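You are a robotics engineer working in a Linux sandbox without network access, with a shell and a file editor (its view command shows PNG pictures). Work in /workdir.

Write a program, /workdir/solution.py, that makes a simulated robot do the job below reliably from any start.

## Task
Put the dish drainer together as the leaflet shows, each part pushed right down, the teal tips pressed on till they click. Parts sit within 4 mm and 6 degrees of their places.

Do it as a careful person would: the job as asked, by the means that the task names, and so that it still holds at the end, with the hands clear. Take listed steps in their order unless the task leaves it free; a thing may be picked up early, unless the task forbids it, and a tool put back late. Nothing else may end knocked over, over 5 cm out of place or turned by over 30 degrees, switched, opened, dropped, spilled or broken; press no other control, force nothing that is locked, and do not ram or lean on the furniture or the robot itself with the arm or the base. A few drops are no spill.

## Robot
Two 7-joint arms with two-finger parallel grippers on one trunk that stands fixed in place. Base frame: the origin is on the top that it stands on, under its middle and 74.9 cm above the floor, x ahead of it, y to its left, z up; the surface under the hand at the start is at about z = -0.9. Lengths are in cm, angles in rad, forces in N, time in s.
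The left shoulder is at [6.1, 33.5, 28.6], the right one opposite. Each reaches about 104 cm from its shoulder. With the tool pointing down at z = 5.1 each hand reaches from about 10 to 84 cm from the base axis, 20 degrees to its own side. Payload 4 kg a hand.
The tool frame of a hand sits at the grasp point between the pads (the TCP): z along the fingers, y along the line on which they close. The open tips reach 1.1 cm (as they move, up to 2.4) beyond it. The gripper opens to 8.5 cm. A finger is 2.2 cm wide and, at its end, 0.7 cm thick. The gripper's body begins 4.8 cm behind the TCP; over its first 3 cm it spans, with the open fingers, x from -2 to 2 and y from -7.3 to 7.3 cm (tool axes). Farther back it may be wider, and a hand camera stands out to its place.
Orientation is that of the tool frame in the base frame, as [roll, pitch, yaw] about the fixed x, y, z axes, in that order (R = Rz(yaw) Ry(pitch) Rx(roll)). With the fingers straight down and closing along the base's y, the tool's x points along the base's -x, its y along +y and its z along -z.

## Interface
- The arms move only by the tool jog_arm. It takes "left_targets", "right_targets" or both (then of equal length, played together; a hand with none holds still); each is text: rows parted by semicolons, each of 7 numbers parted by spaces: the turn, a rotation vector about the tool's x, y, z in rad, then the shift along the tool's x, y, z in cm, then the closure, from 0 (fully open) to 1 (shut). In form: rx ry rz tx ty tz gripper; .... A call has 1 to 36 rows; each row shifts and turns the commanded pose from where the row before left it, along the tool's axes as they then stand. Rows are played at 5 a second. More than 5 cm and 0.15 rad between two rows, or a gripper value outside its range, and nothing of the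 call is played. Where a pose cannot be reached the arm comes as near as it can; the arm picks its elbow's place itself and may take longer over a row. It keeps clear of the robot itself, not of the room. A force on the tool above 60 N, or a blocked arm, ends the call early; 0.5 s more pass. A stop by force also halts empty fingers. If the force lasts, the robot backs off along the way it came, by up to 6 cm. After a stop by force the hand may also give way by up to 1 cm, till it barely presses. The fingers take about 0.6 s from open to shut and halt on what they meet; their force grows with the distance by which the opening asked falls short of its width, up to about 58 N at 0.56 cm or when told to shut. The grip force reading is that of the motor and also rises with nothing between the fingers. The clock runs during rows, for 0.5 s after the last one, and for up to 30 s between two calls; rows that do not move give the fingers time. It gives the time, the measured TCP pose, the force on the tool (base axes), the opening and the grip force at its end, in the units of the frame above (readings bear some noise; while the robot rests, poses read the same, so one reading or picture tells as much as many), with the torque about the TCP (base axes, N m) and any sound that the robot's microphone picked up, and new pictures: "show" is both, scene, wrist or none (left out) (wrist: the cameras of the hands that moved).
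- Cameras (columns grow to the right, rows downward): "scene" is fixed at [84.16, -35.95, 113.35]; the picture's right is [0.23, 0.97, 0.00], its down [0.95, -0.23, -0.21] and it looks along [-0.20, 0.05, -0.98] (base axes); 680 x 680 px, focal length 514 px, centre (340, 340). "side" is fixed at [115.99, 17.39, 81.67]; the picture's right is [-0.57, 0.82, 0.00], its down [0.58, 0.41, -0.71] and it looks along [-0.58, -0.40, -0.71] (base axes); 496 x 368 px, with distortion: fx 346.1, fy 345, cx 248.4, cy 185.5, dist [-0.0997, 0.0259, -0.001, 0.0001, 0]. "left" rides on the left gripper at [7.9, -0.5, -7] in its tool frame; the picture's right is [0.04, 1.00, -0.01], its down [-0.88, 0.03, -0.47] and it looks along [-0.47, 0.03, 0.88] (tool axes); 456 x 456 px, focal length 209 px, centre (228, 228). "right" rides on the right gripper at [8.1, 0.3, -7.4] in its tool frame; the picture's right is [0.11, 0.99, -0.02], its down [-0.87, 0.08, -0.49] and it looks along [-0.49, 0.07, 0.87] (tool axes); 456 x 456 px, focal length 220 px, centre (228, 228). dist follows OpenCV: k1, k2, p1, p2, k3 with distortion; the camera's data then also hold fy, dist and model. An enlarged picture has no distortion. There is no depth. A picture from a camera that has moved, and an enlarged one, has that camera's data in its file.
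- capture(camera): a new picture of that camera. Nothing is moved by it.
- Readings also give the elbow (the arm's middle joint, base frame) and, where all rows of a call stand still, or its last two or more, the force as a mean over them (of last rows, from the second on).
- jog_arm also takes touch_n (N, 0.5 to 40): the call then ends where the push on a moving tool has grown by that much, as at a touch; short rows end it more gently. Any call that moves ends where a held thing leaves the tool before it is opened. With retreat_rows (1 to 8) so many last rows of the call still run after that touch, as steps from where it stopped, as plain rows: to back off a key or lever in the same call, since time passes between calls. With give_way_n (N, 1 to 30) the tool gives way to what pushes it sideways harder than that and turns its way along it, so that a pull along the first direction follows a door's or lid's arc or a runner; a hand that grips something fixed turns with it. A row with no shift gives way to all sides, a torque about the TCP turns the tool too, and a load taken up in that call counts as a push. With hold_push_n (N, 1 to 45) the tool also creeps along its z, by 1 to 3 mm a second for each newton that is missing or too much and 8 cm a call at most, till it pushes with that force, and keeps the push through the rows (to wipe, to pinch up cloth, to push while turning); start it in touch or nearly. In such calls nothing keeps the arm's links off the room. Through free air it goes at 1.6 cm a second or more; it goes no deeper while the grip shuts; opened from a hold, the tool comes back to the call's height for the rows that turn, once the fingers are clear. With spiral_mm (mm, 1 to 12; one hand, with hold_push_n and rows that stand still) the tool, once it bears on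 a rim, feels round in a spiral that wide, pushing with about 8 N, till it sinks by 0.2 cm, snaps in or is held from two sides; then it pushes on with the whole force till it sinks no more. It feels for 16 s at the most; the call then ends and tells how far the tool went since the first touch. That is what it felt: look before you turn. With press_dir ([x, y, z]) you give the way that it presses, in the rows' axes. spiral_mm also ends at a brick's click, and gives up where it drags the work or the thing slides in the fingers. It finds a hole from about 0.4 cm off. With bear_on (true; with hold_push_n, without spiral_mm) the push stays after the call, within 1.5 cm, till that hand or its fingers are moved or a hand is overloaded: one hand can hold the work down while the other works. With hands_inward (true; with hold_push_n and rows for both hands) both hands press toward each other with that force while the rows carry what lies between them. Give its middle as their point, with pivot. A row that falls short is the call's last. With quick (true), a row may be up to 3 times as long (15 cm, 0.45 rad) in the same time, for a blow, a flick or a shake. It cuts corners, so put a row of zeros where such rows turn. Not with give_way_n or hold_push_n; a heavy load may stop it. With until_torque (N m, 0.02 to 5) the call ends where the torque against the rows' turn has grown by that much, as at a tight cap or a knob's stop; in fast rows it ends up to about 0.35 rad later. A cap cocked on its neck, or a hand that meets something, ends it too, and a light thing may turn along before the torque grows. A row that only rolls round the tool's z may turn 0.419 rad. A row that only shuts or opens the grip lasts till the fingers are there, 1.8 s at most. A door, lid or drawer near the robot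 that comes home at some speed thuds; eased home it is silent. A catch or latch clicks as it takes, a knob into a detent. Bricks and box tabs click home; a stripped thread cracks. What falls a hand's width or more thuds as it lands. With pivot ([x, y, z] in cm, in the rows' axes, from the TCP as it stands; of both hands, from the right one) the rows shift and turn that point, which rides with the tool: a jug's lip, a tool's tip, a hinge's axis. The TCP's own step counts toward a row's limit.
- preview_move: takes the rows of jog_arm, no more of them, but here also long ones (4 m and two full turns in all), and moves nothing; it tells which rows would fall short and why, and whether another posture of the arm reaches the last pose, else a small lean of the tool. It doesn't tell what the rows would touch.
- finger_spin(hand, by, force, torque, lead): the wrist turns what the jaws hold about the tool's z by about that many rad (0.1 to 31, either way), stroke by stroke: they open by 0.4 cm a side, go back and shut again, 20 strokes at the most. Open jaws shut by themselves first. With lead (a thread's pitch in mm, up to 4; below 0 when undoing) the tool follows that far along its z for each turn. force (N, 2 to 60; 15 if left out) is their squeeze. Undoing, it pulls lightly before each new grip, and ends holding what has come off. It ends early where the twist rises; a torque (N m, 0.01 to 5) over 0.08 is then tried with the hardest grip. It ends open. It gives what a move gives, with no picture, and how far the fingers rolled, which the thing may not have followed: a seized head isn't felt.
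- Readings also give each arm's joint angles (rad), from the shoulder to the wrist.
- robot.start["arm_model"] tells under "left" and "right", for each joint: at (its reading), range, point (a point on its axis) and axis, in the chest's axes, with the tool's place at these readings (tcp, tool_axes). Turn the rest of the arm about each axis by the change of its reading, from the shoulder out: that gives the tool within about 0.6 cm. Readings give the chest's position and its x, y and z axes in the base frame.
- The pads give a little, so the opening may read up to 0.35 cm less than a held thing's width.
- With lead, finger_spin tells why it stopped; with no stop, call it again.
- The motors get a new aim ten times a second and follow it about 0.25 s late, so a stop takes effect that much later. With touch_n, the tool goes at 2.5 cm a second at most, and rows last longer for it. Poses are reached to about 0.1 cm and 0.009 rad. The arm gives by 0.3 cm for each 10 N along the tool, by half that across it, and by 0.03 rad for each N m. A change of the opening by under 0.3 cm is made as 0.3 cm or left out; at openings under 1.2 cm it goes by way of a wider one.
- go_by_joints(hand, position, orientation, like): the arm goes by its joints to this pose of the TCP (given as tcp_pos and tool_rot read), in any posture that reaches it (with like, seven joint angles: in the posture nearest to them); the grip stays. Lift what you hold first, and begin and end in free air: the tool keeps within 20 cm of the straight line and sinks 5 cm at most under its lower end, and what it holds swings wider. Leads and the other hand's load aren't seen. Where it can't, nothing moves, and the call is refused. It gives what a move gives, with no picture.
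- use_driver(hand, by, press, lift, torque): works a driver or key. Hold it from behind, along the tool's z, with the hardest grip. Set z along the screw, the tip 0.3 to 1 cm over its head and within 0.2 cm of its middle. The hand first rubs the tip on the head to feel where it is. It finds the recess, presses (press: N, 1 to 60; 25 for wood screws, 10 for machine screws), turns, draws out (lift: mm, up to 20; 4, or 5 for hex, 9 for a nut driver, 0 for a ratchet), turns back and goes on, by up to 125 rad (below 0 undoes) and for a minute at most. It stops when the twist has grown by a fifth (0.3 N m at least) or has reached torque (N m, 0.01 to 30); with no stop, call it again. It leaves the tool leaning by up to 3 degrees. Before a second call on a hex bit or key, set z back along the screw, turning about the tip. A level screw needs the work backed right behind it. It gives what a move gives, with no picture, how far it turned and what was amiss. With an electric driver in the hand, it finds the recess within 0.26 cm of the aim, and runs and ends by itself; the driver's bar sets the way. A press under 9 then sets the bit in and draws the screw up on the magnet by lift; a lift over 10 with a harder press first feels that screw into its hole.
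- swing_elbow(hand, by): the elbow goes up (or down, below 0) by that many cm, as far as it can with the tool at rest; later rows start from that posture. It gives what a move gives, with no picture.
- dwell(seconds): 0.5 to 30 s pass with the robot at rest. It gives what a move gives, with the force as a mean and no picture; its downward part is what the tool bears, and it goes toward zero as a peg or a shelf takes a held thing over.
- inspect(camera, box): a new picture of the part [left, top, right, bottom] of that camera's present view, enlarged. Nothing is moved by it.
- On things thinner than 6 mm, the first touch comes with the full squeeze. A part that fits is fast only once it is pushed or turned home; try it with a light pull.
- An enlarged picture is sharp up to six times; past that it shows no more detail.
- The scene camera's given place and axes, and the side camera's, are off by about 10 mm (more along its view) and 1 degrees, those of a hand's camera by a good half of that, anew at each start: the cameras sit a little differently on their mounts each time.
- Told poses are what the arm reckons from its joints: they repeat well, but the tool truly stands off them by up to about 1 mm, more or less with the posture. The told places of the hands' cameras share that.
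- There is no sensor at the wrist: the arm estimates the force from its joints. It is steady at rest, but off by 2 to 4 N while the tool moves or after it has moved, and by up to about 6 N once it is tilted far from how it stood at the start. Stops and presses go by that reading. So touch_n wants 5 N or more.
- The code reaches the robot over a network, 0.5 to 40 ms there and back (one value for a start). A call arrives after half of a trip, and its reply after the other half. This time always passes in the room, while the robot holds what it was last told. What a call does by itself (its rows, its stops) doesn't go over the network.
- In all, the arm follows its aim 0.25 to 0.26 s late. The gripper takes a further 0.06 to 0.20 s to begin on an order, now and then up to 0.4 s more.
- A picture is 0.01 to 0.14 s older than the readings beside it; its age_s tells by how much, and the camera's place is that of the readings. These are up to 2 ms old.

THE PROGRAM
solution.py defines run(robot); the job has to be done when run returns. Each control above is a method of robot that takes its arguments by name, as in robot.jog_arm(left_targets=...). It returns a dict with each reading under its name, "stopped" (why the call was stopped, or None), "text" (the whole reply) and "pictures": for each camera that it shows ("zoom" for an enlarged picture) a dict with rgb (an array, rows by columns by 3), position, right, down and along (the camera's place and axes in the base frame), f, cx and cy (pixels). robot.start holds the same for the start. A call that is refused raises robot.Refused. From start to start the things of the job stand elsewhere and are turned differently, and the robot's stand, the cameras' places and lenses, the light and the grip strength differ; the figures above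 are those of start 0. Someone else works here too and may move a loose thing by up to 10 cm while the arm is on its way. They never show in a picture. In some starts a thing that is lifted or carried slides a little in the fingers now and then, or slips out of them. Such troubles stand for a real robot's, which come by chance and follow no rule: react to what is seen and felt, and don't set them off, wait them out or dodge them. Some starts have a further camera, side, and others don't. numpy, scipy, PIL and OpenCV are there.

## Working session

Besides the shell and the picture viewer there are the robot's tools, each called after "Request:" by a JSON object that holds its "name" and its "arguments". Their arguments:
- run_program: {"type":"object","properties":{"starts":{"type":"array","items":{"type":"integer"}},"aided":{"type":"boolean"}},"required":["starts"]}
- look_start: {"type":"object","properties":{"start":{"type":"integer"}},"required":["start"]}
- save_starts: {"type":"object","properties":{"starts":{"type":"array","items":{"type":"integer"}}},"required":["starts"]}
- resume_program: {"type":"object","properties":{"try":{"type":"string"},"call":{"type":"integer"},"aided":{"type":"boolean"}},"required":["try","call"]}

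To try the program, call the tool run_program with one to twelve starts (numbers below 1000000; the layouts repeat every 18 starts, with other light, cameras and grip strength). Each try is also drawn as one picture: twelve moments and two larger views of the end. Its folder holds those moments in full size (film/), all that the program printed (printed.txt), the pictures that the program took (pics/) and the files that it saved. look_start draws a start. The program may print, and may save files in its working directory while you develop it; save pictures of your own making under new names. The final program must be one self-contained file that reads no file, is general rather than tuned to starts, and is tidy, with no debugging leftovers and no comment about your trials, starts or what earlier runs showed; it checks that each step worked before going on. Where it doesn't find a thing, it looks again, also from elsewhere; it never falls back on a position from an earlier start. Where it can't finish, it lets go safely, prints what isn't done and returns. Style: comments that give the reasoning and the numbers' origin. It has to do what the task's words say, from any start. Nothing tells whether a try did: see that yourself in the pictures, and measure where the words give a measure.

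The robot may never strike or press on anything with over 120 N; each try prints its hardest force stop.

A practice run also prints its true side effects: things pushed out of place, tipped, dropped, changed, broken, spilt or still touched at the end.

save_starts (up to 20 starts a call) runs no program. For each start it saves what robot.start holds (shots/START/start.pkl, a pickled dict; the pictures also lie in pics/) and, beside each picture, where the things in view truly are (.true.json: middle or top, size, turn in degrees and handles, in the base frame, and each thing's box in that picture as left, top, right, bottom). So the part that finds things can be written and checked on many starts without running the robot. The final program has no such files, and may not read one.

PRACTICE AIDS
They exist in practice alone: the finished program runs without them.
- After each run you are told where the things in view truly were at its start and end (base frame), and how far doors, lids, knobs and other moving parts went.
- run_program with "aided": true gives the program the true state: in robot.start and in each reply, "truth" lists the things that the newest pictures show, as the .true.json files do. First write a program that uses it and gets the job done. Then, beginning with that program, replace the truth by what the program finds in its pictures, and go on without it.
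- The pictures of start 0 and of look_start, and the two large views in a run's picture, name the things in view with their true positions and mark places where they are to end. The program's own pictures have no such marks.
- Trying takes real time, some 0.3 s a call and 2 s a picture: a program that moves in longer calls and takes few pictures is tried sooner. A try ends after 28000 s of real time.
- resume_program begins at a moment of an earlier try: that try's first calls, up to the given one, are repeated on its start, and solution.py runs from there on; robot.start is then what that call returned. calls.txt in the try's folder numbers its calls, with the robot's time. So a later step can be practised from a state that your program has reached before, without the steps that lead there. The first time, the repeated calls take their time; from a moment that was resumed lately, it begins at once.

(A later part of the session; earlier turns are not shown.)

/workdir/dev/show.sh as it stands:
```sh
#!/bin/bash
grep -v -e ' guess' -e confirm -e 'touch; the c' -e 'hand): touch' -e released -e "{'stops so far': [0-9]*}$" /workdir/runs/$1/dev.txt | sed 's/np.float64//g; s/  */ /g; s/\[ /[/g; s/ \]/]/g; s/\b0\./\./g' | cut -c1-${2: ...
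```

```bash
cd /workdir; cat src/g_survey.py
```

```text
# --------------------------------------------------------------------------
# Surveying the table with the hand cameras.
# --------------------------------------------------------------------------

OVER_LEAFLET = 32.0     # a TCP height that clears the standing leaflet (26 cm) and all else
OVER_KIT = 13.0         # the height above the table that clears the parts on the trays and the fitted ones

MOUNT_ERROR = np.repeat([0.8, 0.012], 3)    # the hand cameras' stated error
FOUND, SURE = 0.5, 0.72     # the shares of its edges that a thing has to show: at least, and to leave no doubt

# Camera stations round a target: cm outward, cm to the left, twist of the hand, height.
# Calibration needs both twists to tell the mount from the base's place, and several heights for the scale.
CALIBRATION_STATIONS = [(-8, 0, 0.0, 50), (2, 0, -1.3, 36), (16, 0, 0.0, 40), (2, 0, 1.3, 36), (6, 0, 0.0, 25)]
SEARCH_STATIONS = [(0, 24, 0.8, 41), (20, 0, 0.0, 41), (0, -24, -0.8, 41), (-14, 0, 0.0, 43), (0, 0, 0.0, 41)]


def settling(thing, across=0.5, up=0.003, tilt=1e-4, yaw=0.1):
    """The leeway of a thing that stays on its support. Only the divider can rock, in its stand."""
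    if thing.kind == "divider" and tilt_of(thing.frame) < 0.2:
        return np.array([across, across, up, 0.1 * across, tilt, yaw]), pose(UP)
    return leeway(across, up, tilt, yaw, pose((0, 0, HEIGHT.get(thing.kind, 0) / 2), thing.frame[:3, :3].T))


def showing(thing):
    """Wood on a table of any colour shows fewer of its edges than the parts do, and so does a rounded tip."""
    return 0.6 if thing.kind in TRAYS else 0.94 if thing.kind == "tip" else 1.0


class Survey:
    """Takes the cameras round the table to fill the scene and to keep it true."""

    def __init__(self, rig):
        self.rig, self.scene = rig, rig.scene
        self.fresh = False  # whether nothing has been taken since the last recount
        self.fruitless = 0  # how many recounts have ended with a part missing

    # ---- Getting about

    @staticmethod
    def home(arm):
        """Out to the arm's own side, clear of the work and of the other arm."""
        side = np.sign(arm.shoulder[1])
        return pointing_down(arm.shoulder + [28, side * 26, 11], side * 0.75)

    def park(self, arm):
        """Send an arm home, and undo any twist that its joints have gathered."""
        if length(arm.aim[:3, 3] - self.home(arm)[:3, 3]) > 2:
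            arm.travel(self.home(arm), OVER_LEAFLET + 6)     # with room for a held part
        if abs(wrap(arm.joints[[2, 4]])).max() > 0.4:
            arm.unwind(self.home(arm))

    def views_from(self, arm, stations, points, finest):
        """Look at some points from stations round them."""
        self.park(self.rig.other(arm))
        target, views = (points.min(0) + points.max(0)) / 2, []
        for outward, left, twist, height in stations:
            eye = np.append(target[:2], height) + apply(turned(z=arm.bearing(target)), [outward, left, 0])
            for _ in range(3):
                tool = arm.within_reach(arm.looking_at(target, eye, arm.bearing(eye) + twist))
                eye = apply(tool, self.scene.brackets[arm.side][:3, 3])
            over_target = max(length(end[:2, 3] - target[:2]) for end in (arm.aim, tool)) < 12
            arm.travel(tool, 0 if over_target else OVER_LEAFLET, opening=WIDE)
            views = self.rig.look(arm.side, points, 2.0, finest) + views    # the last, central station leads
        return views

    # ---- The base, the cameras and the trays

    def begin(self):
        """Find the base, calibrate both cameras on it, then find the trays and what stands on them."""
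        rig, scene = self.rig, self.scene
        for arm in rig.arms.values():
            arm.move(arm.within_reach(raised(arm.aim, 42 - arm.aim[2, 3])), opening=WIDE)
        lookouts = {side: [] for side in rig.arms}
        for ahead, aside in ((45, 22), (52, 35), (35, 16)):
            for side, arm in rig.arms.items():
                arm.unwind(pointing_down((ahead, aside * np.sign(arm.shoulder[1]), 44), 0, 0.3))
            latest = {side: rig.look(side, finest=0.13) for side in rig.arms}
            for side in rig.arms:
                lookouts[side] += latest[side]
            if self.find_base(latest):
                break
        else:
            raise Trouble("the drainer's base was not found")
        for arm in rig.arms.values():
            if not any(self.calibrate(arm) > least for least in (0.7, 0.6, 0.5)):   # poor light may cost some edges
                raise Trouble(f"the {arm.side} camera could not be calibrated")
        self.find_trays(lookouts.values())
        trays, scene.things = scene.all("peg tray") + scene.all("hoop tray"), [scene.base]
        for tray in trays:      # each is found anew from close by, where its sockets show better
            self.search(tray.frame[:3, 3], stock_only=True)
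        if any(map(self.missing, KIT)):
            self.recount(scene.base.frame[:3, 3])

    def find_base(self, lookouts):
        """Seek the base in each camera's views by itself, as the cameras do not yet agree."""
        guesses = []
        for views in lookouts.values():
            planes = Planes(views, (52, 0), np.array([36, 56]))
            guesses += [(*planes.flat_guesses("base", scale, -0.5)[0], scale, views)
                        for scale in np.arange(0.88, 1.12, 0.03)]
        for _, frame, self.scene.scale, views in sorted(guesses, key=lambda guess: -guess[0])[:3]:
            base = Thing("base", frame)
            share, _ = self.scene.fit({base: leeway(1, 0.3, 0.02, 0.05)}, views, FROM_GUESS, scale=True)[base]
            D("base guess", round(share, 2), self.scene.scale, frame[:3, 3], yaw_of(frame))
            if share > FOUND:
                base.frame = pose(base.frame[:3, 3], (0, 0, yaw_of(base.frame)))
                self.scene.things.append(base)
                return True
        return False

    def calibrate(self, arm):
        """Find how a camera truly sits, and the kit's scale, from views of the level base.

        Returns the share of the base's edges that then fit times that of the finger tips': 0.8 to 0.95 if all is well.
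        """
        rig, scene, base = self.rig, self.scene, self.scene.base
        scene.mounts[arm.side] = np.eye(4)
        views = self.views_from(arm, CALIBRATION_STATIONS, scene.balls([base], 5)[:, :3], 0.06)
        stations = [list(group) for _, group in itertools.groupby(views, lambda view: view.station)]
        free, mount = {base: leeway(2, 2, 1e-4, 0.05)}, (arm.side, MOUNT_ERROR)
        for _ in range(2):      # a station that is too far off at first locks on with what the others have told
            locked = [view for station in stations if self.lock_on(station) for view in station]
            scene.fit(free, locked, FROM_NEAR[2:], 0.03, mount, scale=True)
            D("CAL0", scene.scale * 30, base.frame[:3, 3], scene.mounts[arm.side][:3, 3], turn_of(scene.mounts[arm.side]))
            if locked == views:
                break
        # The finger tips in the picture tie the camera to the place that matters most.
        pads = Thing("pads", np.eye(4))
        pads.hand = arm.side
        views += rig.look(arm.side, SHAPES["pads"].at(arm.tool).skin(2)[:, :3])
        result = scene.fit(free | {pads: None}, views, FROM_NEAR, 0.03, mount, scale=True)
        D("CAL1", scene.scale * 30, base.frame[:3, 3], scene.mounts[arm.side][:3, 3], turn_of(scene.mounts[arm.side]), np.array(list(result.values()))[:, 0], len(views))
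        self.park(arm)
        return result[base][0] * result[pads][0]

    def lock_on(self, views):
        """Turn and shift a camera station until the base that it sees falls on the known one, if it can be done."""
        scene, base = self.scene, self.scene.base
        yaws = yaw_of(base.frame) + np.arange(-0.06, 0.07, 0.02)
        planes = Planes(views, base.frame[:3, 3], 24)
        guesses = [planes.flat_guesses("base", scene.scale, scene.table + step, yaws)[0] for step in range(-3, 4)]
        seen = Thing("base", max(guesses, key=lambda guess: guess[0])[1])
        scene.things.remove(base)
        share, _ = scene.fit({seen: leeway(1, 1, 0.02, 0.05)}, views, FROM_GUESS)[seen]
        scene.things.append(base)
        D("lock", round(share, 2), (base.frame - seen.frame)[:3, 3])
        if share < 0.8:     # caught on the wrong edge of the rim, it still shows two thirds
            return False
        for view in views:
            view.shift = view.shift @ inverse(view.frame) @ base.frame @ inverse(seen.frame) @ view.frame
        return True

    def follow_base(self, views):
        """Fit the base to these views, seeking it round its last place if it has been moved."""
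        scene, base, last = self.scene, self.scene.base, self.scene.base.frame

        def fit_from(frame):
            scene.put(base, frame)
            for view in views:
                view.shift = np.eye(4)
            return scene.fit({base: leeway(0.5, 0.02, 1e-4, 0.03)}, views, FROM_GUESS, sway=0.1)[base][0]

        if fit_from(last) > SURE:
            return True
        yaws, guesses = yaw_of(last) + np.arange(-0.9, 0.9, 0.03), [last]
        for _, group in itertools.groupby(views, lambda view: view.camera):
            planes = Planes(list(group), last[:3, 3], 32)
            guesses += [frame for _, frame in planes.flat_guesses("base", scene.scale, scene.table, yaws, 3)]
        share = fit_from(max(guesses, key=fit_from))
        D("  BASE refound", share, (base.frame - last)[:3, 3], yaw_of(base.frame) - yaw_of(last))
        if share < FOUND:
            scene.put(base, last)
        return share >= FOUND

    def find_trays(self, lookouts):
        """A tray only tells where to look first and what is in the fingers' way.

        The two differ by their sockets alone, so each is tried as either, and the better fit wins.
        """
        scene, fits = self.scene, []
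        for views in lookouts:
            planes = Planes(views, views[0].eye, 52)
            fits += [self.fit_standing(kind, frame, views) for kind in filter(self.missing, TRAYS)
                     for _, frame in planes.flat_guesses(kind, scene.scale, scene.table, count=2)]
        for fit in sorted(fits, key=lambda fit: -evidence(fit[0] / showing(fit[2]), fit[1])):
            D("   tray", fit[2].kind, round(fit[0], 2), fit[1], fit[2].frame[:2, 3], round(yaw_of(fit[2].frame), 2))
            self.admit(*fit, FOUND)

    # ---- The parts

    def missing(self, kind):
        return KIT.get(kind, 1) - len(self.scene.all(kind))

    def credible(self, share, count, thing, least):
        """Whether such a thing is missing, and this one shows enough of its edges, has room and rests."""
        enough = 80 if thing.kind == "tip" else 150     # a third of what five stations show of a free one
        return (self.missing(thing.kind) and thing not in self.scene.things and share > least * showing(thing)
                and count >= enough and self.scene.overlap(thing) < 0.25 and self.scene.supported(thing))

    def admit(self, share, count, thing, least):
        """Add a credible thing to the scene, if there is more evidence for it than chance edges give."""
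        by_chance = 55 if thing.kind in ("peg", "divider") else 35     # shadows look like plain dark parts
        if self.credible(share, count, thing, least) and evidence(share / showing(thing), count) > by_chance:
            D("  FOUND" if tilt_of(thing.frame) > 0.1 or least < SURE and thing.kind in KIT else "  confirm", thing.kind, round(share, 2), count, thing.frame[:3, 3], "up", thing.frame[2, :3])
            self.scene.things.append(thing)

    def recount(self, spot):
        """Search round a spot, then ever farther afield, until every part is accounted for."""
        def by_distance(points):
            return sorted(points, key=lambda point: length(point - spot))

        flats = by_distance(thing.frame[:3, 3] for thing in self.scene.all(*FLAT_KINDS))
        ring = [spot + apply(turned(z=angle), [26, 0, 0]) for angle in np.arange(6) * np.pi / 3]
        table = by_distance(point for point in np.mgrid[24:77:26, -65:66:26, 0:1].reshape(3, -1).T)
        # After two searches of the whole table in vain, a third would show nothing new.
        queue, searched = [spot] + [*flats[:2], *ring, *flats[2:], *table] * (self.fruitless < 2), []
        while queue and (not searched or any(map(self.missing, KIT))):
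            middle = np.clip(queue.pop(0), [22, -75, 0], [80, 75, 0])   # off the trunk, and within reach
            if all(length(middle - other) > 9 for other in searched):
                searched.append(middle)
                fits = [fit for fit in self.search(middle) if self.credible(*fit, FOUND)]
                if fits:    # most doubtful ones are shadows, but the likeliest is next looked at squarely
                    queue.insert(0, self.scene.centre(max(fits, key=lambda fit: evidence(*fit[:2]))[2]))
        self.fresh, self.fruitless = True, self.fruitless + any(map(self.missing, KIT))

    def search(self, middle, stock_only=False, half=15):
        """Look at a square of the table from five sides, for all parts or for those that its tray is to hold."""
        busy = {thing.hand for thing in self.scene.things}
        arm = next(arm for arm in self.rig.nearest(middle) if arm.side not in busy)
        corners = np.array(list(itertools.product((-half, half), (-half, half), (0, 8))))
        corners = np.append(middle[:2], self.scene.table) + apply(turned(z=arm.bearing(middle)), corners)
        views = self.views_from(arm, SEARCH_STATIONS, corners, 0.07)
        D("SEARCH", middle[:2].round(3).tolist(), min(v.n for v in views), len(views))
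        self.review(views, middle, half)
        planes = Planes(views, middle, half + 6)
        stock = [kind for tray in self.scene.all(*TRAYS) if planes.holds(tray.frame[:3, 3])
                 for kind in KIT if ("hoop" in kind) == ("hoop" in tray.kind)]
        return self.find_parts(views, planes, stock if stock_only else KIT)

    def review(self, views, middle, half):
        """Bring the known things round a middle up to date, and forget those that are gone."""
        scene, free = self.scene, {}
        if length(scene.base.frame[:2, 3] - middle[:2]) < half + 10 and self.follow_base(views):
            free[scene.base] = None
        for thing in scene.all(*TRAYS) + scene.loose():
            if length(thing.frame[:2, 3] - middle[:2]) < 1.4 * half:
                last = thing.frame
                share, count = scene.locate(thing, settling(thing), views)
                if share > FOUND * showing(thing) and count >= 40:
                    free[thing] = settling(thing)
                elif count >= 40:
                    D("  gone?", thing.kind, round(share, 2), count, last[:3, 3])
                    scene.things.remove(thing)
                else:
                    thing.frame = last
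        scene.fit(free, views, FROM_NEAR, sway=0.05)
        self.find_trays([views])

    def find_parts(self, views, planes, kinds):
        """Add the missing parts that clearly show. Returns all fits, for those that only may."""
        scene, standing, fallen = self.scene, [], []
        for place in scene.places:
            if (place.kind in kinds and self.missing(place.kind) and place.tried and not place.part
                    and planes.holds(place.frame(scene)[:3, 3])):
                standing.append(self.fit_seated(Thing(place.kind, place.frame(scene)), place, views))
                self.admit(*standing[-1], SURE)
        for kind in filter(self.missing, kinds):
            for frame in planes.standing_guesses(kind, scene.scale, scene.table + TRAY_FLOOR * scene.scale):
                if self.missing(kind):
                    standing.append(self.fit_standing(kind, frame, views))
                    self.admit(*standing[-1], SURE)
        for kind in filter(self.missing, kinds):
            fits = [self.fit_fallen(kind, frame, views) for frame in planes.fallen_guesses(kind, scene, 10)]
            for fit in sorted(fits, key=lambda fit: -evidence(*fit[:2])):
                D("   fallen", kind, round(fit[0], 2), fit[1], (fit[2].frame @ scene.middle(kind))[:3, 3], "up", fit[2].frame[2, :3], "overlap %.2f gap %.2f" % (scene.overlap(fit[2]), scene.above_floor(fit[2])))
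                self.admit(*fit, SURE)
            fallen += fits
        for fit in sorted(standing, key=lambda fit: -fit[0]):     # these may have lost their feet in a shadow
            self.admit(*fit, (FOUND + SURE) / 2)
        return standing + fallen

    def fit_standing(self, kind, guess, views):
        """Fit an upright thing from a guess, if there is room for it. Returns share, count, thing."""
        thing = Thing(kind, guess)
        return *(self.scene.locate(thing, settling(thing), views) if self.scene.overlap(thing) < 0.6 else (0, 0)), thing

    def fit_seated(self, part, place, views):
        """Fit a part that is in its place, if perhaps not right down. Returns share, count, part."""
        scene, fits = self.scene, []
        if place.on:
            place.on.part.frame = place.on.frame(scene, place.on.part.frame)
        around = {place.host(scene): leeway(0.03, 0.02, 0.008, 0.02), scene.base: leeway(0.3, 0.05, 1e-4, 0.01)}
        scene.fit(around, views, FROM_NEAR, sway=0.1)
        for height in np.arange(0, max(place.depth, 1.1) + 0.1, 0.55):
            tilt = 0.02 if "hoop" in part.kind else 0.008   # hoops rock in their sockets
            if height > max(place.depth - 1, 0):            # and at the mouth any part may sit askew
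                tilt = 0.12 if part.kind == "tip" else 0.05
            part.frame, play = raised(place.frame(scene, part.frame), height), leeway(0.08, 0.15, tilt, 0.008)
            share, count = scene.fit({part: play}, views, FROM_NEAR[1:3], hunt=[part])[part]
            fits.append((evidence(share - 0.06 * min(height, 1), count), part.frame, play))
        _, part.frame, play = max(fits, key=lambda fit: fit[0])
        return *scene.fit(around | {part: play}, views, FROM_NEAR[1:], sway=0.1)[part], part

    def fit_fallen(self, kind, guess, views):
        """Fit a part from a rough guess that leaves open which end is which. Returns share, count, part."""
        scene, middle = self.scene, self.scene.middle(kind)
        if kind == "tip":       # it can rest on either end, on its side, or on its bevel
            turns = [turned(), turned(x=np.pi)] + [turned(z=k * np.pi / 4) @ turned(x=tilt)
                                                   for k in range(8) for tilt in (np.pi / 2, 2.45)]
            starts = [pose((guess @ middle)[:3, 3]) @ turn @ inverse(middle) for turn in turns]
        else:
            ways = {"holder": 4, "divider": 2, "peg": 2}.get(kind, 1)
            starts = [guess @ about(middle, turned(x=2 * np.pi * k / ways)) for k in range(ways)]
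        play, fits = 0.2 if kind == "tip" else 0.08, []
        for _ in range(3):      # a guess can be farther off than one hunt goes
            for part in (Thing(kind, frame) for frame in starts):
                part.frame = raised(part.frame, max(0, -scene.above_floor(part)))
                fits.append((*scene.locate(part, leeway(0.4, 0.4, play, play, middle), views), part))
            share, count, part = max(fits, key=lambda fit: evidence(*fit[:2]) if fit[1] > 50 else -np.inf)
            starts = [part.frame] if 0.35 < share < 0.9 else []

        # Most parts come to rest flat on a floor, which gives their tilt and height more exactly.
        up = part.frame[2, :3]
        if kind in ROUND_KINDS:     # spun so that its x axis is level
            part.frame, up = part.frame @ turned(z=-np.arctan2(up[0], up[1])), np.array([0, length(up[:2]), up[2]])
        face = np.sign(up) * (abs(up) == abs(up).max())
        if face @ up > np.cos(2 * play) and abs(scene.above_floor(part)) < 0.5:
            levelling = turned(*unit(np.cross(face, up)) * np.arccos(min(face @ up, 1)))
            flat = Thing(kind, part.frame @ about(middle, levelling))
            flat.frame = raised(flat.frame, -scene.above_floor(flat))
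            fit = scene.locate(flat, settling(flat, 0.2), views)
            if fit[0] > share - 0.06:
                return max(fit[0], share), fit[1], flat
        return share, count, part

    def free_spot(self, arm):
        """The plainest patch of table, 20 cm wide, between an arm and the tray on its side."""
        scene, side = self.scene, np.sign(arm.shoulder[1])
        middle = np.array([max(scene.base.frame[0, 3] - 22, 28), scene.base.frame[1, 3] + 40 * side, scene.table])
        self.park(self.rig.other(arm))
        eye = np.append(middle[:2], OVER_LEAFLET + 16)
        arm.travel(arm.within_reach(arm.looking_at(middle, eye, arm.bearing(middle))), OVER_LEAFLET + 6)
        planes = Planes(self.rig.look(arm.side), middle, 26)
        layers = np.array([planes.slice(feature, scene.table) for feature in ("blue", "teal")])
        bare = np.nanmedian(layers[:, 80:-80, 80:-80], (1, 2), keepdims=True)
        odd = np.nan_to_num(abs(layers - bare), nan=0.1).sum(0)
        known = scene.balls([thing for thing in scene.things if not thing.hand], 2)[:, :2]
        marks = planes.corner + np.argwhere(ndimage.uniform_filter(odd, 10).T[::10, ::10] > 0.4) * 10 * CELL
        scene.clutter[arm.side] = [(*mark, scene.table + height, 1.5) for mark in marks
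                                   if length(known - mark).min() > 3 for height in (4, 7)]
        odd, taken = ndimage.uniform_filter(odd, int(20 / CELL)), np.r_[known, marks]

        def cost(spot):
            x, y = ((spot[:2] - planes.corner) / CELL).astype(int)
            return (odd[y, x] + 0.004 * length(spot - middle) + 0.05 * max(0, 10 - length(taken - spot[:2]).min())
                    + 0.015 * max(0, 36 - length(spot[:2] - arm.shoulder[:2]))
                    + 0.03 * max(0, 38 - abs(spot[1] - scene.base.frame[1, 3])))    # toward the leaflet

        spot = min((middle + [x, y, 0] for x in range(-10, 15, 2) for y in range(-8, 15, 2)), key=cost)
        D("  SPOT", arm.side, spot, round(cost(spot), 2))
        return spot
```

```bash
cd /workdir; cat dev/ev.sh; grep -n "PLAN\|TROUBLE\|TAMP\|RETRY\|CHECK" runs/047_start86/dev.txt | cut -c1-170 | head -50
```

```text
#!/bin/bash
# events of a run from time $2 to $3, without the routine lines
bash /workdir/dev/show.sh $1 400 | awk -v a=${2:-0} -v b=${3:-1e9} '$1>=a && $1<=b' | grep -v -e ' lock ' -e ' CAL' -e ' push ' -e ' sight ' -e 'pre-grasp \(1\|\.[6-9]\)' -e '> jog_arm.* touch' -e 'CHECK \(1\|\.[6-9]\)' -e ' fallen ' -e 'missing {}' -e 'practice drop' -e thud -e go_by -e SWING | sed -E 's/(\.[0-9][0-9])[0-9]+/\1/g; s/([0-9][0-9]\.[0-9])[0-9]/\1/g; s/black |teal //g' | cut -c1-${W:-130}
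54: 164.7 #122 === PLAN 0 low hoop right cost 0.1 at [ 68.744 -30.674  -0.064] lean 0.00 0.00 open 2.4 [0.    0.    0.747]
68: 219.4 #158   CHECK 0.97 0 [ 0.014  0.018 -0.004] tilt 0.005 low hoop base [55.147  6.371 -0.465]
69: 219.4 #158 === PLAN 1 low hoop right cost 1.3 at [ 59.965 -23.067  -0.056] lean 0.15 0.15 open 2.4 [0.    0.    1.447]
82: 260.4 #192   CHECK 0.96 0 [ 0.025  0.009 -0.01 ] tilt 0.001 low hoop base [55.139  6.408 -0.46 ]
83: 260.4 #192 === PLAN 2 low hoop right cost 4.2 at [ 67.779 -25.276  -0.066] lean 0.30 0.30 open 1.8 [0.    0.    1.447]
96: 303.9 #226   CHECK 0.97 0 [-0.013 -0.006 -0.014] tilt 0.004 low hoop base [55.132  6.357 -0.479]
97: 303.9 #226 === PLAN 3 tall hoop right cost 0.0 at [ 61.586 -16.263  -0.058] lean 0.00 0.00 open 2.4 [0.    0.    0.747]
110: 343.1 #260   CHECK 0.98 0 [-0.027 -0.02  -0.022] tilt 0.008 tall hoop base [55.114  6.391 -0.549]
111: 343.1 #260 === PLAN 4 tall hoop right cost 0.1 at [ 57.236 -27.584  -0.058] lean 0.00 0.00 open 2.4 [0.    0.    0.747]
124: 382.3 #293   CHECK 0.98 0 [ 0.05   0.012 -0.031] tilt 0.005 tall hoop base [55.102  6.401 -0.544]
125: 382.3 #293 === PLAN 5 tall hoop right cost 0.2 at [ 69.572 -20.564  -0.062] lean 0.00 0.00 open 2.4 [0.    0.    0.747]
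138: 420.4 #326   CHECK 0.98 0 [-0.041 -0.007 -0.037] tilt 0.004 tall hoop base [55.117  6.398 -0.571]
139: 420.4 #326 === PLAN 6 holder left cost 0.1 at [50.139 39.42  -0.071] lean 0.00 0.00 open 7.0 [0.   0.   0.55]
154: 477.7 #364   CHECK 0.99 0 [ 0.097  0.077 -0.062] tilt 0.002 holder base [55.163  6.336 -0.515]
155: 477.7 #364 === PLAN 7 divider left cost 0.3 at [56.711 45.993 -0.064] lean 0.01 0.00 open 2.0 [0.    0.    1.038]
170: 512.4 #392   RETRY
182: 530.8 #408   RETRY
193: 546.7 #421   RETRY
195: 548.4 #425 TROUBLE the holder is not seen where it was
204: 621.7 #472 TROUBLE the holder is not seen where it was
```

```bash
cd /workdir; sed -n 139,230p runs/047_start86/dev.txt | cut -c1-170
```

```text
 420.4 #326 === PLAN 6 holder left cost 0.1 at [50.139 39.42  -0.071] lean 0.00 0.00 open 7.0 [0.   0.   0.55]
 429.4 #328   lookout 1 [32.588 -2.082 32.   ]
 437.9 #331 pre-grasp 0.99 394 [-0.004  0.01  -0.001] [-0.003  0.001 -0.002]
 440.9 #335 pre-grasp 0.99 395 [-0.003  0.01  -0.002] [-0.001  0.001  0.   ]
 445.6 #338 gripped 5.36 of 5.35 [-0.7, -2.6, 1.9] [0.033 0.065 0.005]
 451.0 #345   sight 2 5.36 base 0.93/452 holder 0.98/193 [0.04 0.01 0.03] [0.002 0.002 0.004]
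 456.9 #348   sight 2 5.36 base 0.82/446 holder 0.81/216 [0.   0.04 0.02] [-0.021 -0.003 -0.   ]
 463.4 #350    > jog_arm {'touch_n': 9.0} stopped in row 10 (left hand): touch; the  {}
 464.5 #351    > jog_arm {'touch_n': 9.0} stopped in row 3 (left hand): touch; the c {}
 464.5 #351   touch -0.04 [ 0.002 -0.01  -0.039] [-0.7, -1.3, 0.7]
 466.1 #352   push 7 [ 0.002  0.04  -0.059] [2.0, -1.5, 5.7] 5.36 [-0.012  0.     0.001]
 467.7 #353   push 14 [-0.058  0.03  -0.049] [-0.6, -0.8, 12.0] 5.36 [-0.009 -0.002  0.001]
 469.2 #354   push 20 [-0.058  0.08  -0.079] [-0.2, -0.8, 15.7] 5.36 [-0.014 -0.002  0.001]
 470.8 #355   push 24 [-0.038  0.08  -0.099] [-1.4, -1.1, 21.9] 5.36 [-0.014  0.005 -0.001]
 472.3 #356   ease 0.0 [-0.048  0.04  -0.079] [-1.0, -3.1, 4.4]
 477.7 #364   CHECK 0.99 0 [ 0.097  0.077 -0.062] tilt 0.002 holder base [55.163  6.336 -0.515]
 477.7 #364 === PLAN 7 divider left cost 0.3 at [56.711 45.993 -0.064] lean 0.01 0.00 open 2.0 [0.    0.    1.038]
 482.6 #366 pre-grasp 0.84 138 [-0.05  -0.045  0.001] [ 0.004 -0.005 -0.001]
 484.7 #370 pre-grasp 0.81 177 [ 0.002 -0.009 -0.   ] [-0.001  0.001  0.001]
 489.2 #373 gripped 0.36 of 0.38 [-0.1, 0.1, 1.5] [-0.001  0.029  0.078]
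 495.2 #380   sight 2 0.36 holder 0.98/377 base 0.86/355 divider 0.80/201 [-0.1   0.03 -0.07] [-0.003  0.004 -0.004]
 498.4 #383   sight 2 0.36 holder 0.96/419 base 0.88/371 divider 0.77/218 [ 0.03 -0.02  0.04] [ 0.005 -0.    -0.005]
 502.0 #385    > jog_arm {'touch_n': 9.0} stopped in row 4 (left hand): touch; the c {}
 503.2 #386    > jog_arm {'touch_n': 9.0} stopped in row 4 (left hand): touch; the c {}
 503.2 #386   touch 7.48 [ 0.029 -0.072  7.484] [1.1, -0.6, 2.5]
 504.8 #387   push 7 [ 0.039 -0.002  7.484] [1.6, -1.4, 7.2] 0.36 [-0.001 -0.002  0.001]
 506.3 #388   push 14 [0.009 0.008 7.474] [1.3, -0.9, 14.5] 0.36 [-0.001 -0.005  0.001]
 507.8 #389   push 21 [-0.001 -0.012  7.344] [1.3, -1.1, 21.0] 0.36 [-0.001 -0.003  0.003]
 509.4 #390   push 28 [-0.021 -0.032  7.234] [2.0, -1.8, 26.4] 0.36 [ 0.001 -0.003  0.003]
 510.9 #391   push 31 [-0.011 -0.052  7.134] [0.7, -1.6, 30.7] 0.36 [ 0.003 -0.003  0.002]
 512.4 #392   ease 0.0 [-0.011 -0.012  7.144] [1.8, -2.8, 5.2]
 512.4 #392   RETRY
 514.3 #396   sight 2 0.36 holder 0.80/418 base 0.84/371 divider 0.70/208 [-0.02 -0.    0.08] [ 0.001 -0.002 -0.002]
 516.8 #399   sight 2 0.36 holder 0.78/413 base 0.84/344 divider 0.68/207 [-0.01  0.   -0.01] [ 0.     0.001 -0.002]
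 520.4 #401    > jog_arm {'touch_n': 9.0} stopped in row 4 (left hand): touch; the c {}
 521.6 #402    > jog_arm {'touch_n': 9.0} stopped in row 3 (left hand): touch; the c {}
 521.6 #402   touch 7.64 [ 0.079 -0.06   7.637] [0.3, -2.0, 3.3]
 523.1 #403   push 7 [ 0.019 -0.09   7.637] [1.2, -1.0, 7.0] 0.36 [-0.005 -0.008  0.   ]
 524.7 #404   push 14 [ 0.059 -0.01   7.647] [1.5, 0.2, 14.9] 0.36 [-0.008 -0.003  0.   ]
 526.2 #405   push 21 [0.009 0.15  7.497] [0.9, 2.2, 19.5] 0.36 [-0.005 -0.006  0.002]
 527.7 #406   push 28 [0.049 0.42  7.187] [1.3, 4.0, 26.7] 0.36 [ 0.006 -0.001 -0.002]
 529.3 #407   push 31 [0.059 0.44  7.177] [1.2, 4.1, 32.0] 0.4 [ 0.004 -0.001 -0.   ]
 530.8 #408   ease 0.0 [-0.001  0.2    7.247] [0.6, 1.2, 5.6]
 530.8 #408   RETRY
 532.7 #412   sight 2 0.36 holder 0.62/463 base 0.86/314 divider 0.70/207 [ 0.04  0.01 -0.09] [-0.004  0.     0.002]
 536.3 #414    > jog_arm {'touch_n': 9.0} stopped in row 4 (left hand): touch; the c {}
 537.5 #415    > jog_arm {'touch_n': 9.0} stopped in row 3 (left hand): touch; the c {}
 537.5 #415   touch 7.42 [0.064 0.007 7.421] [0.1, -0.8, 3.7]
 539.0 #416   push 7 [0.044 0.077 7.391] [2.1, -1.5, 7.7] 0.36 [-0.006 -0.001 -0.001]
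 540.5 #417   push 14 [0.014 0.087 7.381] [2.7, -1.3, 13.0] 0.36 [-0.006 -0.003  0.002]
 542.1 #418   push 21 [0.014 0.057 7.381] [2.2, -0.8, 21.7] 0.36 [-0.004 -0.003  0.004]
 543.6 #419   push 28 [0.024 0.107 7.371] [1.7, -0.1, 28.9] 0.4 [-0.006 -0.007  0.004]
 545.2 #420   push 31 [0.044 0.127 7.361] [3.1, -0.2, 31.3] 0.4 [-0.008 -0.002  0.002]
 546.7 #421   ease 0.0 [-0.026  0.027  7.391] [1.9, -1.9, 5.7]
 546.7 #421   RETRY
 548.4 #425   sight 2 0.36 holder 0.38/445 base 0.93/307 divider 0.73/211 [-0.    0.03 -0.02] [ 0.001 -0.001  0.003]
 548.4 #425 TROUBLE the holder is not seen where it was
 573.1 #453 SEARCH [51.788, 14.485] 196 20
 573.1 #453   missing {}
 585.5 #455   lookout 1 [32.541 -3.024 32.   ]
 596.7 #461   sight 2 0.36 holder 0.18/423 base 0.81/331 divider 0.57/199 [-0.09 -0.   -0.06] [-0.    -0.002 -0.001]
 609.3 #464   SPOT left [23.115 40.309 -0.577] 0.7
 615.2 #466    > jog_arm {'touch_n': 9.0} stopped in row 12 (left hand): touch; the  {}
 616.2 #467    > jog_arm {'touch_n': 9.0} stopped in row 2 (left hand): touch; the c {}
 616.2 #467   set down 6.443290514049018
 621.7 #472 TROUBLE the holder is not seen where it was
 637.1 #497 SEARCH [28.176, 42.506] 221 20
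 637.1 #497   gone? divider 0.31 848 [28.176 42.506  7.128]
 639.3 #498 real 1068 s; calls 755 s of which pictures 97 s (241)
```

```bash
cd /workdir; grep -n "PLAN 6\|PLAN 7" runs/047_start88/dev.txt | cut -c1-100; awk '/PLAN 6/{f=1} f{print; n++} n>62{exit}' runs/047_start88/dev.txt | cut -c1-170
```

```text
153: 438.3 #330 === PLAN 6 holder left cost 1.6 at [28.446 45.181  0.174] lean 0.00 0.00 open 6.9 [0
170: 498.3 #369 === PLAN 7 divider left cost 0.4 at [37.551 52.047  0.189] lean 0.05 0.00 open 2.0 [
 438.3 #330 === PLAN 6 holder left cost 1.6 at [28.446 45.181  0.174] lean 0.00 0.00 open 6.9 [0.    0.    1.667]
 449.1 #333   lookout 1 [20.985  3.086 32.   ]
 457.5 #336 pre-grasp 0.99 406 [-0.051  0.022 -0.003] [-0.001  0.    -0.001]
 460.0 #340 pre-grasp 0.99 404 [-0.023 -0.01  -0.006] [-0.     0.001 -0.001]
 465.1 #343 gripped 5.31 of 5.27 [-0.1, 0.9, 1.0] [ 0.031 -0.063 -0.036]
 472.0 #350   sight 2 5.31 base 0.93/654 holder 0.94/262 [-0.06 -0.01  0.08] [-0.002  0.003 -0.006]
 477.8 #353   SLID (np.float64(0.8461538461538461), 286) 116.3 129.0
 477.8 #353   sight 2 5.31 base 0.84/486 holder 0.87/286 [0.   0.04 0.02] [-0.004  0.003 -0.001]
 484.5 #355    > jog_arm {'touch_n': 9.0} stopped in row 9 (left hand): touch; the c {}
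 485.6 #356    > jog_arm {'touch_n': 9.0} stopped in row 3 (left hand): touch; the c {}
 485.6 #356   touch 0.00 [0.021 0.033 0.004] [-1.3, 0.6, 1.1]
 487.2 #357   push 7 [-0.049  0.013 -0.016] [0.0, 0.3, 5.0] 5.31 [-0.004 -0.003  0.   ]
 488.7 #358   push 13 [-0.079 -0.007 -0.016] [-0.2, -0.8, 9.5] 5.31 [-0.005 -0.005  0.   ]
 490.2 #359   push 18 [-0.019  0.003 -0.016] [-0.9, -1.8, 18.6] 5.31 [-0.004 -0.003 -0.002]
 491.7 #360   push 24 [-0.029  0.013 -0.016] [0.5, 1.9, 22.9] 5.31 [-0.003 -0.006 -0.002]
 493.2 #361   ease 0.0 [-0.039  0.053 -0.006] [-0.9, 0.0, 5.7]
 498.3 #369   CHECK 1.00 0 [ 0.058  0.04  -0.055] tilt 0.006 holder base [44.86  13.47  -0.353]
 498.3 #369 === PLAN 7 divider left cost 0.4 at [37.551 52.047  0.189] lean 0.05 0.00 open 2.0 [0.    0.    1.037]
 502.9 #371 pre-grasp 0.89 159 [-0.028 -0.038 -0.003] [ 0.003 -0.003 -0.001]
 504.9 #375 pre-grasp 0.88 130 [ 0.032 -0.002  0.001] [ 0.001 -0.003  0.001]
 509.4 #378 gripped 0.35 of 0.38 [-0.5, 0.2, 2.4] [ 0.003 -0.01  -0.038]
 515.3 #385   sight 2 0.35 holder 0.99/392 base 0.90/440 divider 0.85/225 [-0.13  0.    0.02] [-0.001  0.007  0.012]
 518.2 #388   sight 2 0.35 holder 0.99/387 base 0.88/418 divider 0.86/229 [ 0.01 -0.01 -0.01] [0.    0.007 0.002]
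 521.6 #390    > jog_arm {'touch_n': 9.0} stopped in row 4 (left hand): touch; the c {}
 522.8 #391    > jog_arm {'touch_n': 9.0} stopped in row 3 (left hand): touch; the c {}
 522.8 #391   touch 7.31 [ 0.094 -0.019  7.313] [-0.7, -0.5, 0.8]
 524.3 #392   push 7 [ 0.064 -0.009  7.323] [-0.2, -0.6, 7.4] 0.35 [-0.002  0.    -0.001]
 525.8 #393   push 14 [0.024 0.011 7.323] [0.4, -0.8, 11.8] 0.35 [-0.003 -0.004 -0.001]
 527.3 #394   push 20 [0.064 0.001 7.123] [0.8, -1.1, 19.0] 0.35 [-0.002  0.    -0.001]
 528.8 #395   push 27 [0.054 0.011 7.023] [-0.1, -0.6, 27.2] 0.35 [-0.002 -0.001 -0.002]
 530.4 #396   push 31 [0.044 0.021 7.003] [-0.3, -0.1, 30.5] 0.35 [-0.004 -0.003 -0.004]
 531.9 #397   ease 0.0 [0.014 0.041 7.013] [-0.8, 0.0, 5.6]
 531.9 #397   RETRY
 533.7 #401   sight 2 0.35 holder 0.85/393 base 0.88/418 divider 0.81/226 [-0.09 -0.    0.1 ] [-0.002 -0.001  0.005]
 537.2 #403    > jog_arm {'touch_n': 9.0} stopped in row 3 (left hand): touch; the c {}
 538.4 #404    > jog_arm {'touch_n': 9.0} stopped in row 4 (left hand): touch; the c {}
 539.7 #405    > jog_arm {'touch_n': 9.0} stopped in row 4 (left hand): touch; the c {}
 539.7 #405   touch 7.17 [0.12  0.048 7.166] [0.5, -0.7, 0.6]
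 541.2 #406   push 7 [0.1   0.038 7.156] [1.5, 1.6, 7.0] 0.35 [ 0.004 -0.001 -0.001]
 542.7 #407   push 14 [0.09  0.068 7.146] [1.5, 1.4, 14.0] 0.35 [ 0.003 -0.001 -0.001]
 544.2 #408   push 21 [0.1   0.018 7.146] [1.9, 1.9, 20.5] 0.35 [ 0.005 -0.    -0.002]
 545.7 #409   push 28 [0.08  0.028 7.146] [1.5, 1.2, 27.4] 0.35 [ 0.005 -0.001 -0.003]
 547.3 #410   push 31 [0.08  0.028 7.136] [1.0, 1.3, 29.9] 0.35 [ 0.005 -0.001 -0.003]
 548.8 #411   ease 0.0 [0.08  0.008 7.146] [0.1, 0.0, 6.8]
 548.8 #411   RETRY
 550.6 #415   sight 2 0.35 holder 0.73/397 base 0.89/397 divider 0.85/233 [ 0.06 -0.01 -0.05] [-0.    -0.001  0.008]
 554.3 #417    > jog_arm {'touch_n': 9.0} stopped in row 5 (left hand): touch; the c {}
 555.4 #418    > jog_arm {'touch_n': 9.0} stopped in row 3 (left hand): touch; the c {}
 555.4 #418   touch 6.93 [ 0.018 -0.025  6.927] [-1.1, 0.1, 0.2]
 557.0 #419   push 7 [-0.012  0.005  6.867] [-1.7, 0.2, 6.9] 0.35 [-0.001  0.002 -0.003]
 558.5 #420   push 14 [0.008 0.035 6.867] [-1.9, -0.1, 14.3] 0.35 [-0.001  0.001 -0.003]
 560.0 #421   push 21 [0.038 0.025 6.877] [-1.2, 0.0, 21.4] 0.35 [-0.002  0.005 -0.005]
 561.5 #422   push 28 [0.008 0.035 6.867] [-0.3, 0.4, 28.3] 0.35 [-0.002  0.001 -0.005]
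 563.0 #423   push 31 [0.008 0.035 6.867] [-0.4, 0.7, 30.6] 0.35 [-0.002  0.001 -0.005]
 564.5 #424   ease 0.0 [-0.002  0.025  6.877] [-1.8, -0.1, 5.2]
 564.5 #424   RETRY
 566.4 #428   sight 2 0.35 holder 0.63/419 base 0.88/381 divider 0.81/234 [-0.01  0.   -0.02] [-0.002 -0.001 -0.003]
 568.7 #431   sight 2 0.35 holder 0.57/205 base 0.91/361 divider 0.84/236 [ 0.06 -0.01 -0.06] [ 0.001 -0.004 -0.003]
 572.5 #433    > jog_arm {'touch_n': 9.0} stopped in row 5 (left hand): touch; the c {}
 573.7 #434    > jog_arm {'touch_n': 9.0} stopped in row 3 (left hand): touch; the c {}
 573.7 #434   touch 6.83 [ 0.029 -0.086  6.825] [-0.6, -0.4, 0.6]
 575.2 #435   push 7 [ 0.029 -0.076  6.815] [-0.1, -1.0, 7.4] 0.35 [-0.002  0.     0.004]
 576.7 #436   push 14 [ 0.049 -0.086  6.805] [0.5, -1.2, 14.0] 0.35 [-0.     0.001  0.004]
```

```bash
cd /workdir; for r in runs/04[2-7]_start*; do echo -n "${r#runs/}: "; awk '/PLAN 7 divider/{f=1} /PLAN 8/{f=0} f' $r/dev.txt | grep -E " touch [-0-9]| push |RETRY|TAMP|CHECK" | head -12 | awk '{ if ($3=="touch") printf "T%s ", $4; else if ($3=="push") {s=$0; sub(/.*push /,"",s); n=split(s,a,/[][ ]+/); printf "%s:%.1f ", a[1], a[4]} else printf "%s ", $3 }'; echo; done | cut -c1-150
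```

```text
042_start59: T0.17 7:0.2 14:0.2 20:0.1 CHECK 
042_start60: T7.23 7:7.2 14:7.2 21:5.4 16:4.2 16:3.1 17:1.9 17:0.8 16:0.1 22:0.1 CHECK 
042_start61: T0.16 7:0.1 14:0.1 20:0.1 CHECK 
042_start63: T7.40 7:7.4 14:7.4 21:7.3 28:7.3 31:5.1 20:4.1 18:3.3 22:2.3 21:1.3 21:0.3 23:0.2 
042_start64: T8.21 7:8.2 14:8.2 21:8.1 28:7.9 31:7.8 RETRY T7.20 7:7.2 14:7.2 20:7.2 27:7.2 
042_start65: T0.10 7:0.1 14:0.1 21:0.1 CHECK 
042_start66: T7.75 7:7.7 14:7.7 21:7.5 28:7.3 31:6.9 31:6.6 31:6.3 31:6.0 31:5.6 31:5.3 31:5.0 
042_start67: T7.99 7:8.0 14:7.9 21:7.6 27:6.5 26:5.4 25:4.3 26:3.2 25:2.1 26:1.1 26:0.1 CHECK 
042_start68: T0.09 7:0.1 14:0.1 21:0.1 CHECK 
042_start69: T0.18 7:0.2 14:0.2 21:0.2 CHECK 
043_start70: T0.11 7:0.1 14:0.1 21:0.1 CHECK 
043_start71: T7.52 7:7.5 14:6.6 12:5.5 12:4.3 11:3.2 12:2.2 13:1.2 14:0.2 13:0.0 20:0.0 CHECK 
043_start72: T7.80 7:7.8 14:7.8 21:6.3 15:5.4 15:4.6 16:3.8 16:2.8 15:1.9 15:1.0 15:0.2 16:0.1 
043_start73: T1.22 7:1.2 14:0.7 17:0.1 24:0.1 CHECK 
044_start74: T0.15 7:0.1 14:0.1 21:0.1 28:0.1 CHECK 
044_start75: T0.11 7:0.1 14:0.1 21:0.1 CHECK 
044_start76: T0.16 7:0.2 14:0.1 21:0.1 28:0.1 31:0.1 CHECK 
044_start77: T0.07 7:0.1 14:0.1 21:0.1 CHECK === CHECK T0.04 7:0.0 14:-0.0 21:-0.0 28:-0.0 
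044_start78: T0.10 7:0.1 14:0.1 21:0.1 CHECK === CHECK T0.01 7:-0.0 14:-0.0 21:-0.0 28:-0.1 
044_start79: T6.87 7:6.9 14:6.9 21:6.9 28:6.9 31:6.9 RETRY T7.46 7:7.5 14:7.5 21:7.5 28:7.4 
044_start81: T0.13 7:0.1 14:0.1 21:0.1 CHECK 
044_start82: T0.15 7:0.1 14:0.1 20:0.1 27:0.1 31:0.1 CHECK 
046_start74: 
047_start79: T0.07 7:0.1 14:0.1 21:0.1 CHECK 
047_start83: T0.13 7:0.1 14:0.1 21:0.1 CHECK 
047_start84: T7.70 7:7.7 14:7.7 21:7.5 28:7.3 31:7.0 31:6.7 31:6.4 31:6.1 31:5.7 31:5.4 31:5.1 
047_start85: T7.77 7:7.8 14:7.5 21:6.6 22:5.4 20:4.3 22:3.1 20:2.2 22:1.0 22:0.1 28:0.1 CHECK 
047_start86: T7.48 7:7.5 14:7.5 21:7.3 28:7.2 31:7.1 RETRY T7.64 7:7.6 14:7.6 21:7.5 28:7.2 
047_start87: T0.17 7:0.2 14:0.2 21:0.2 28:0.1 31:0.1 CHECK 
047_start88: T7.31 7:7.3 14:7.3 20:7.1 27:7.0 31:7.0 RETRY T7.17 7:7.2 14:7.1 21:7.1 28:7.1 
047_start89: T0.12 7:0.1 14:0.1 21:0.1 CHECK 
047_start90: T0.11 7:0.1 14:0.1 21:0.1 CHECK === CHECK T0.05 7:0.1 14:0.1 21:0.0 28:0.0 
047_start91: T7.36 7:7.3 14:7.0 19:5.8 20:5.0 20:3.9 20:2.8 21:1.8 20:0.8 21:0.1 27:0.1 31:0.1 
```

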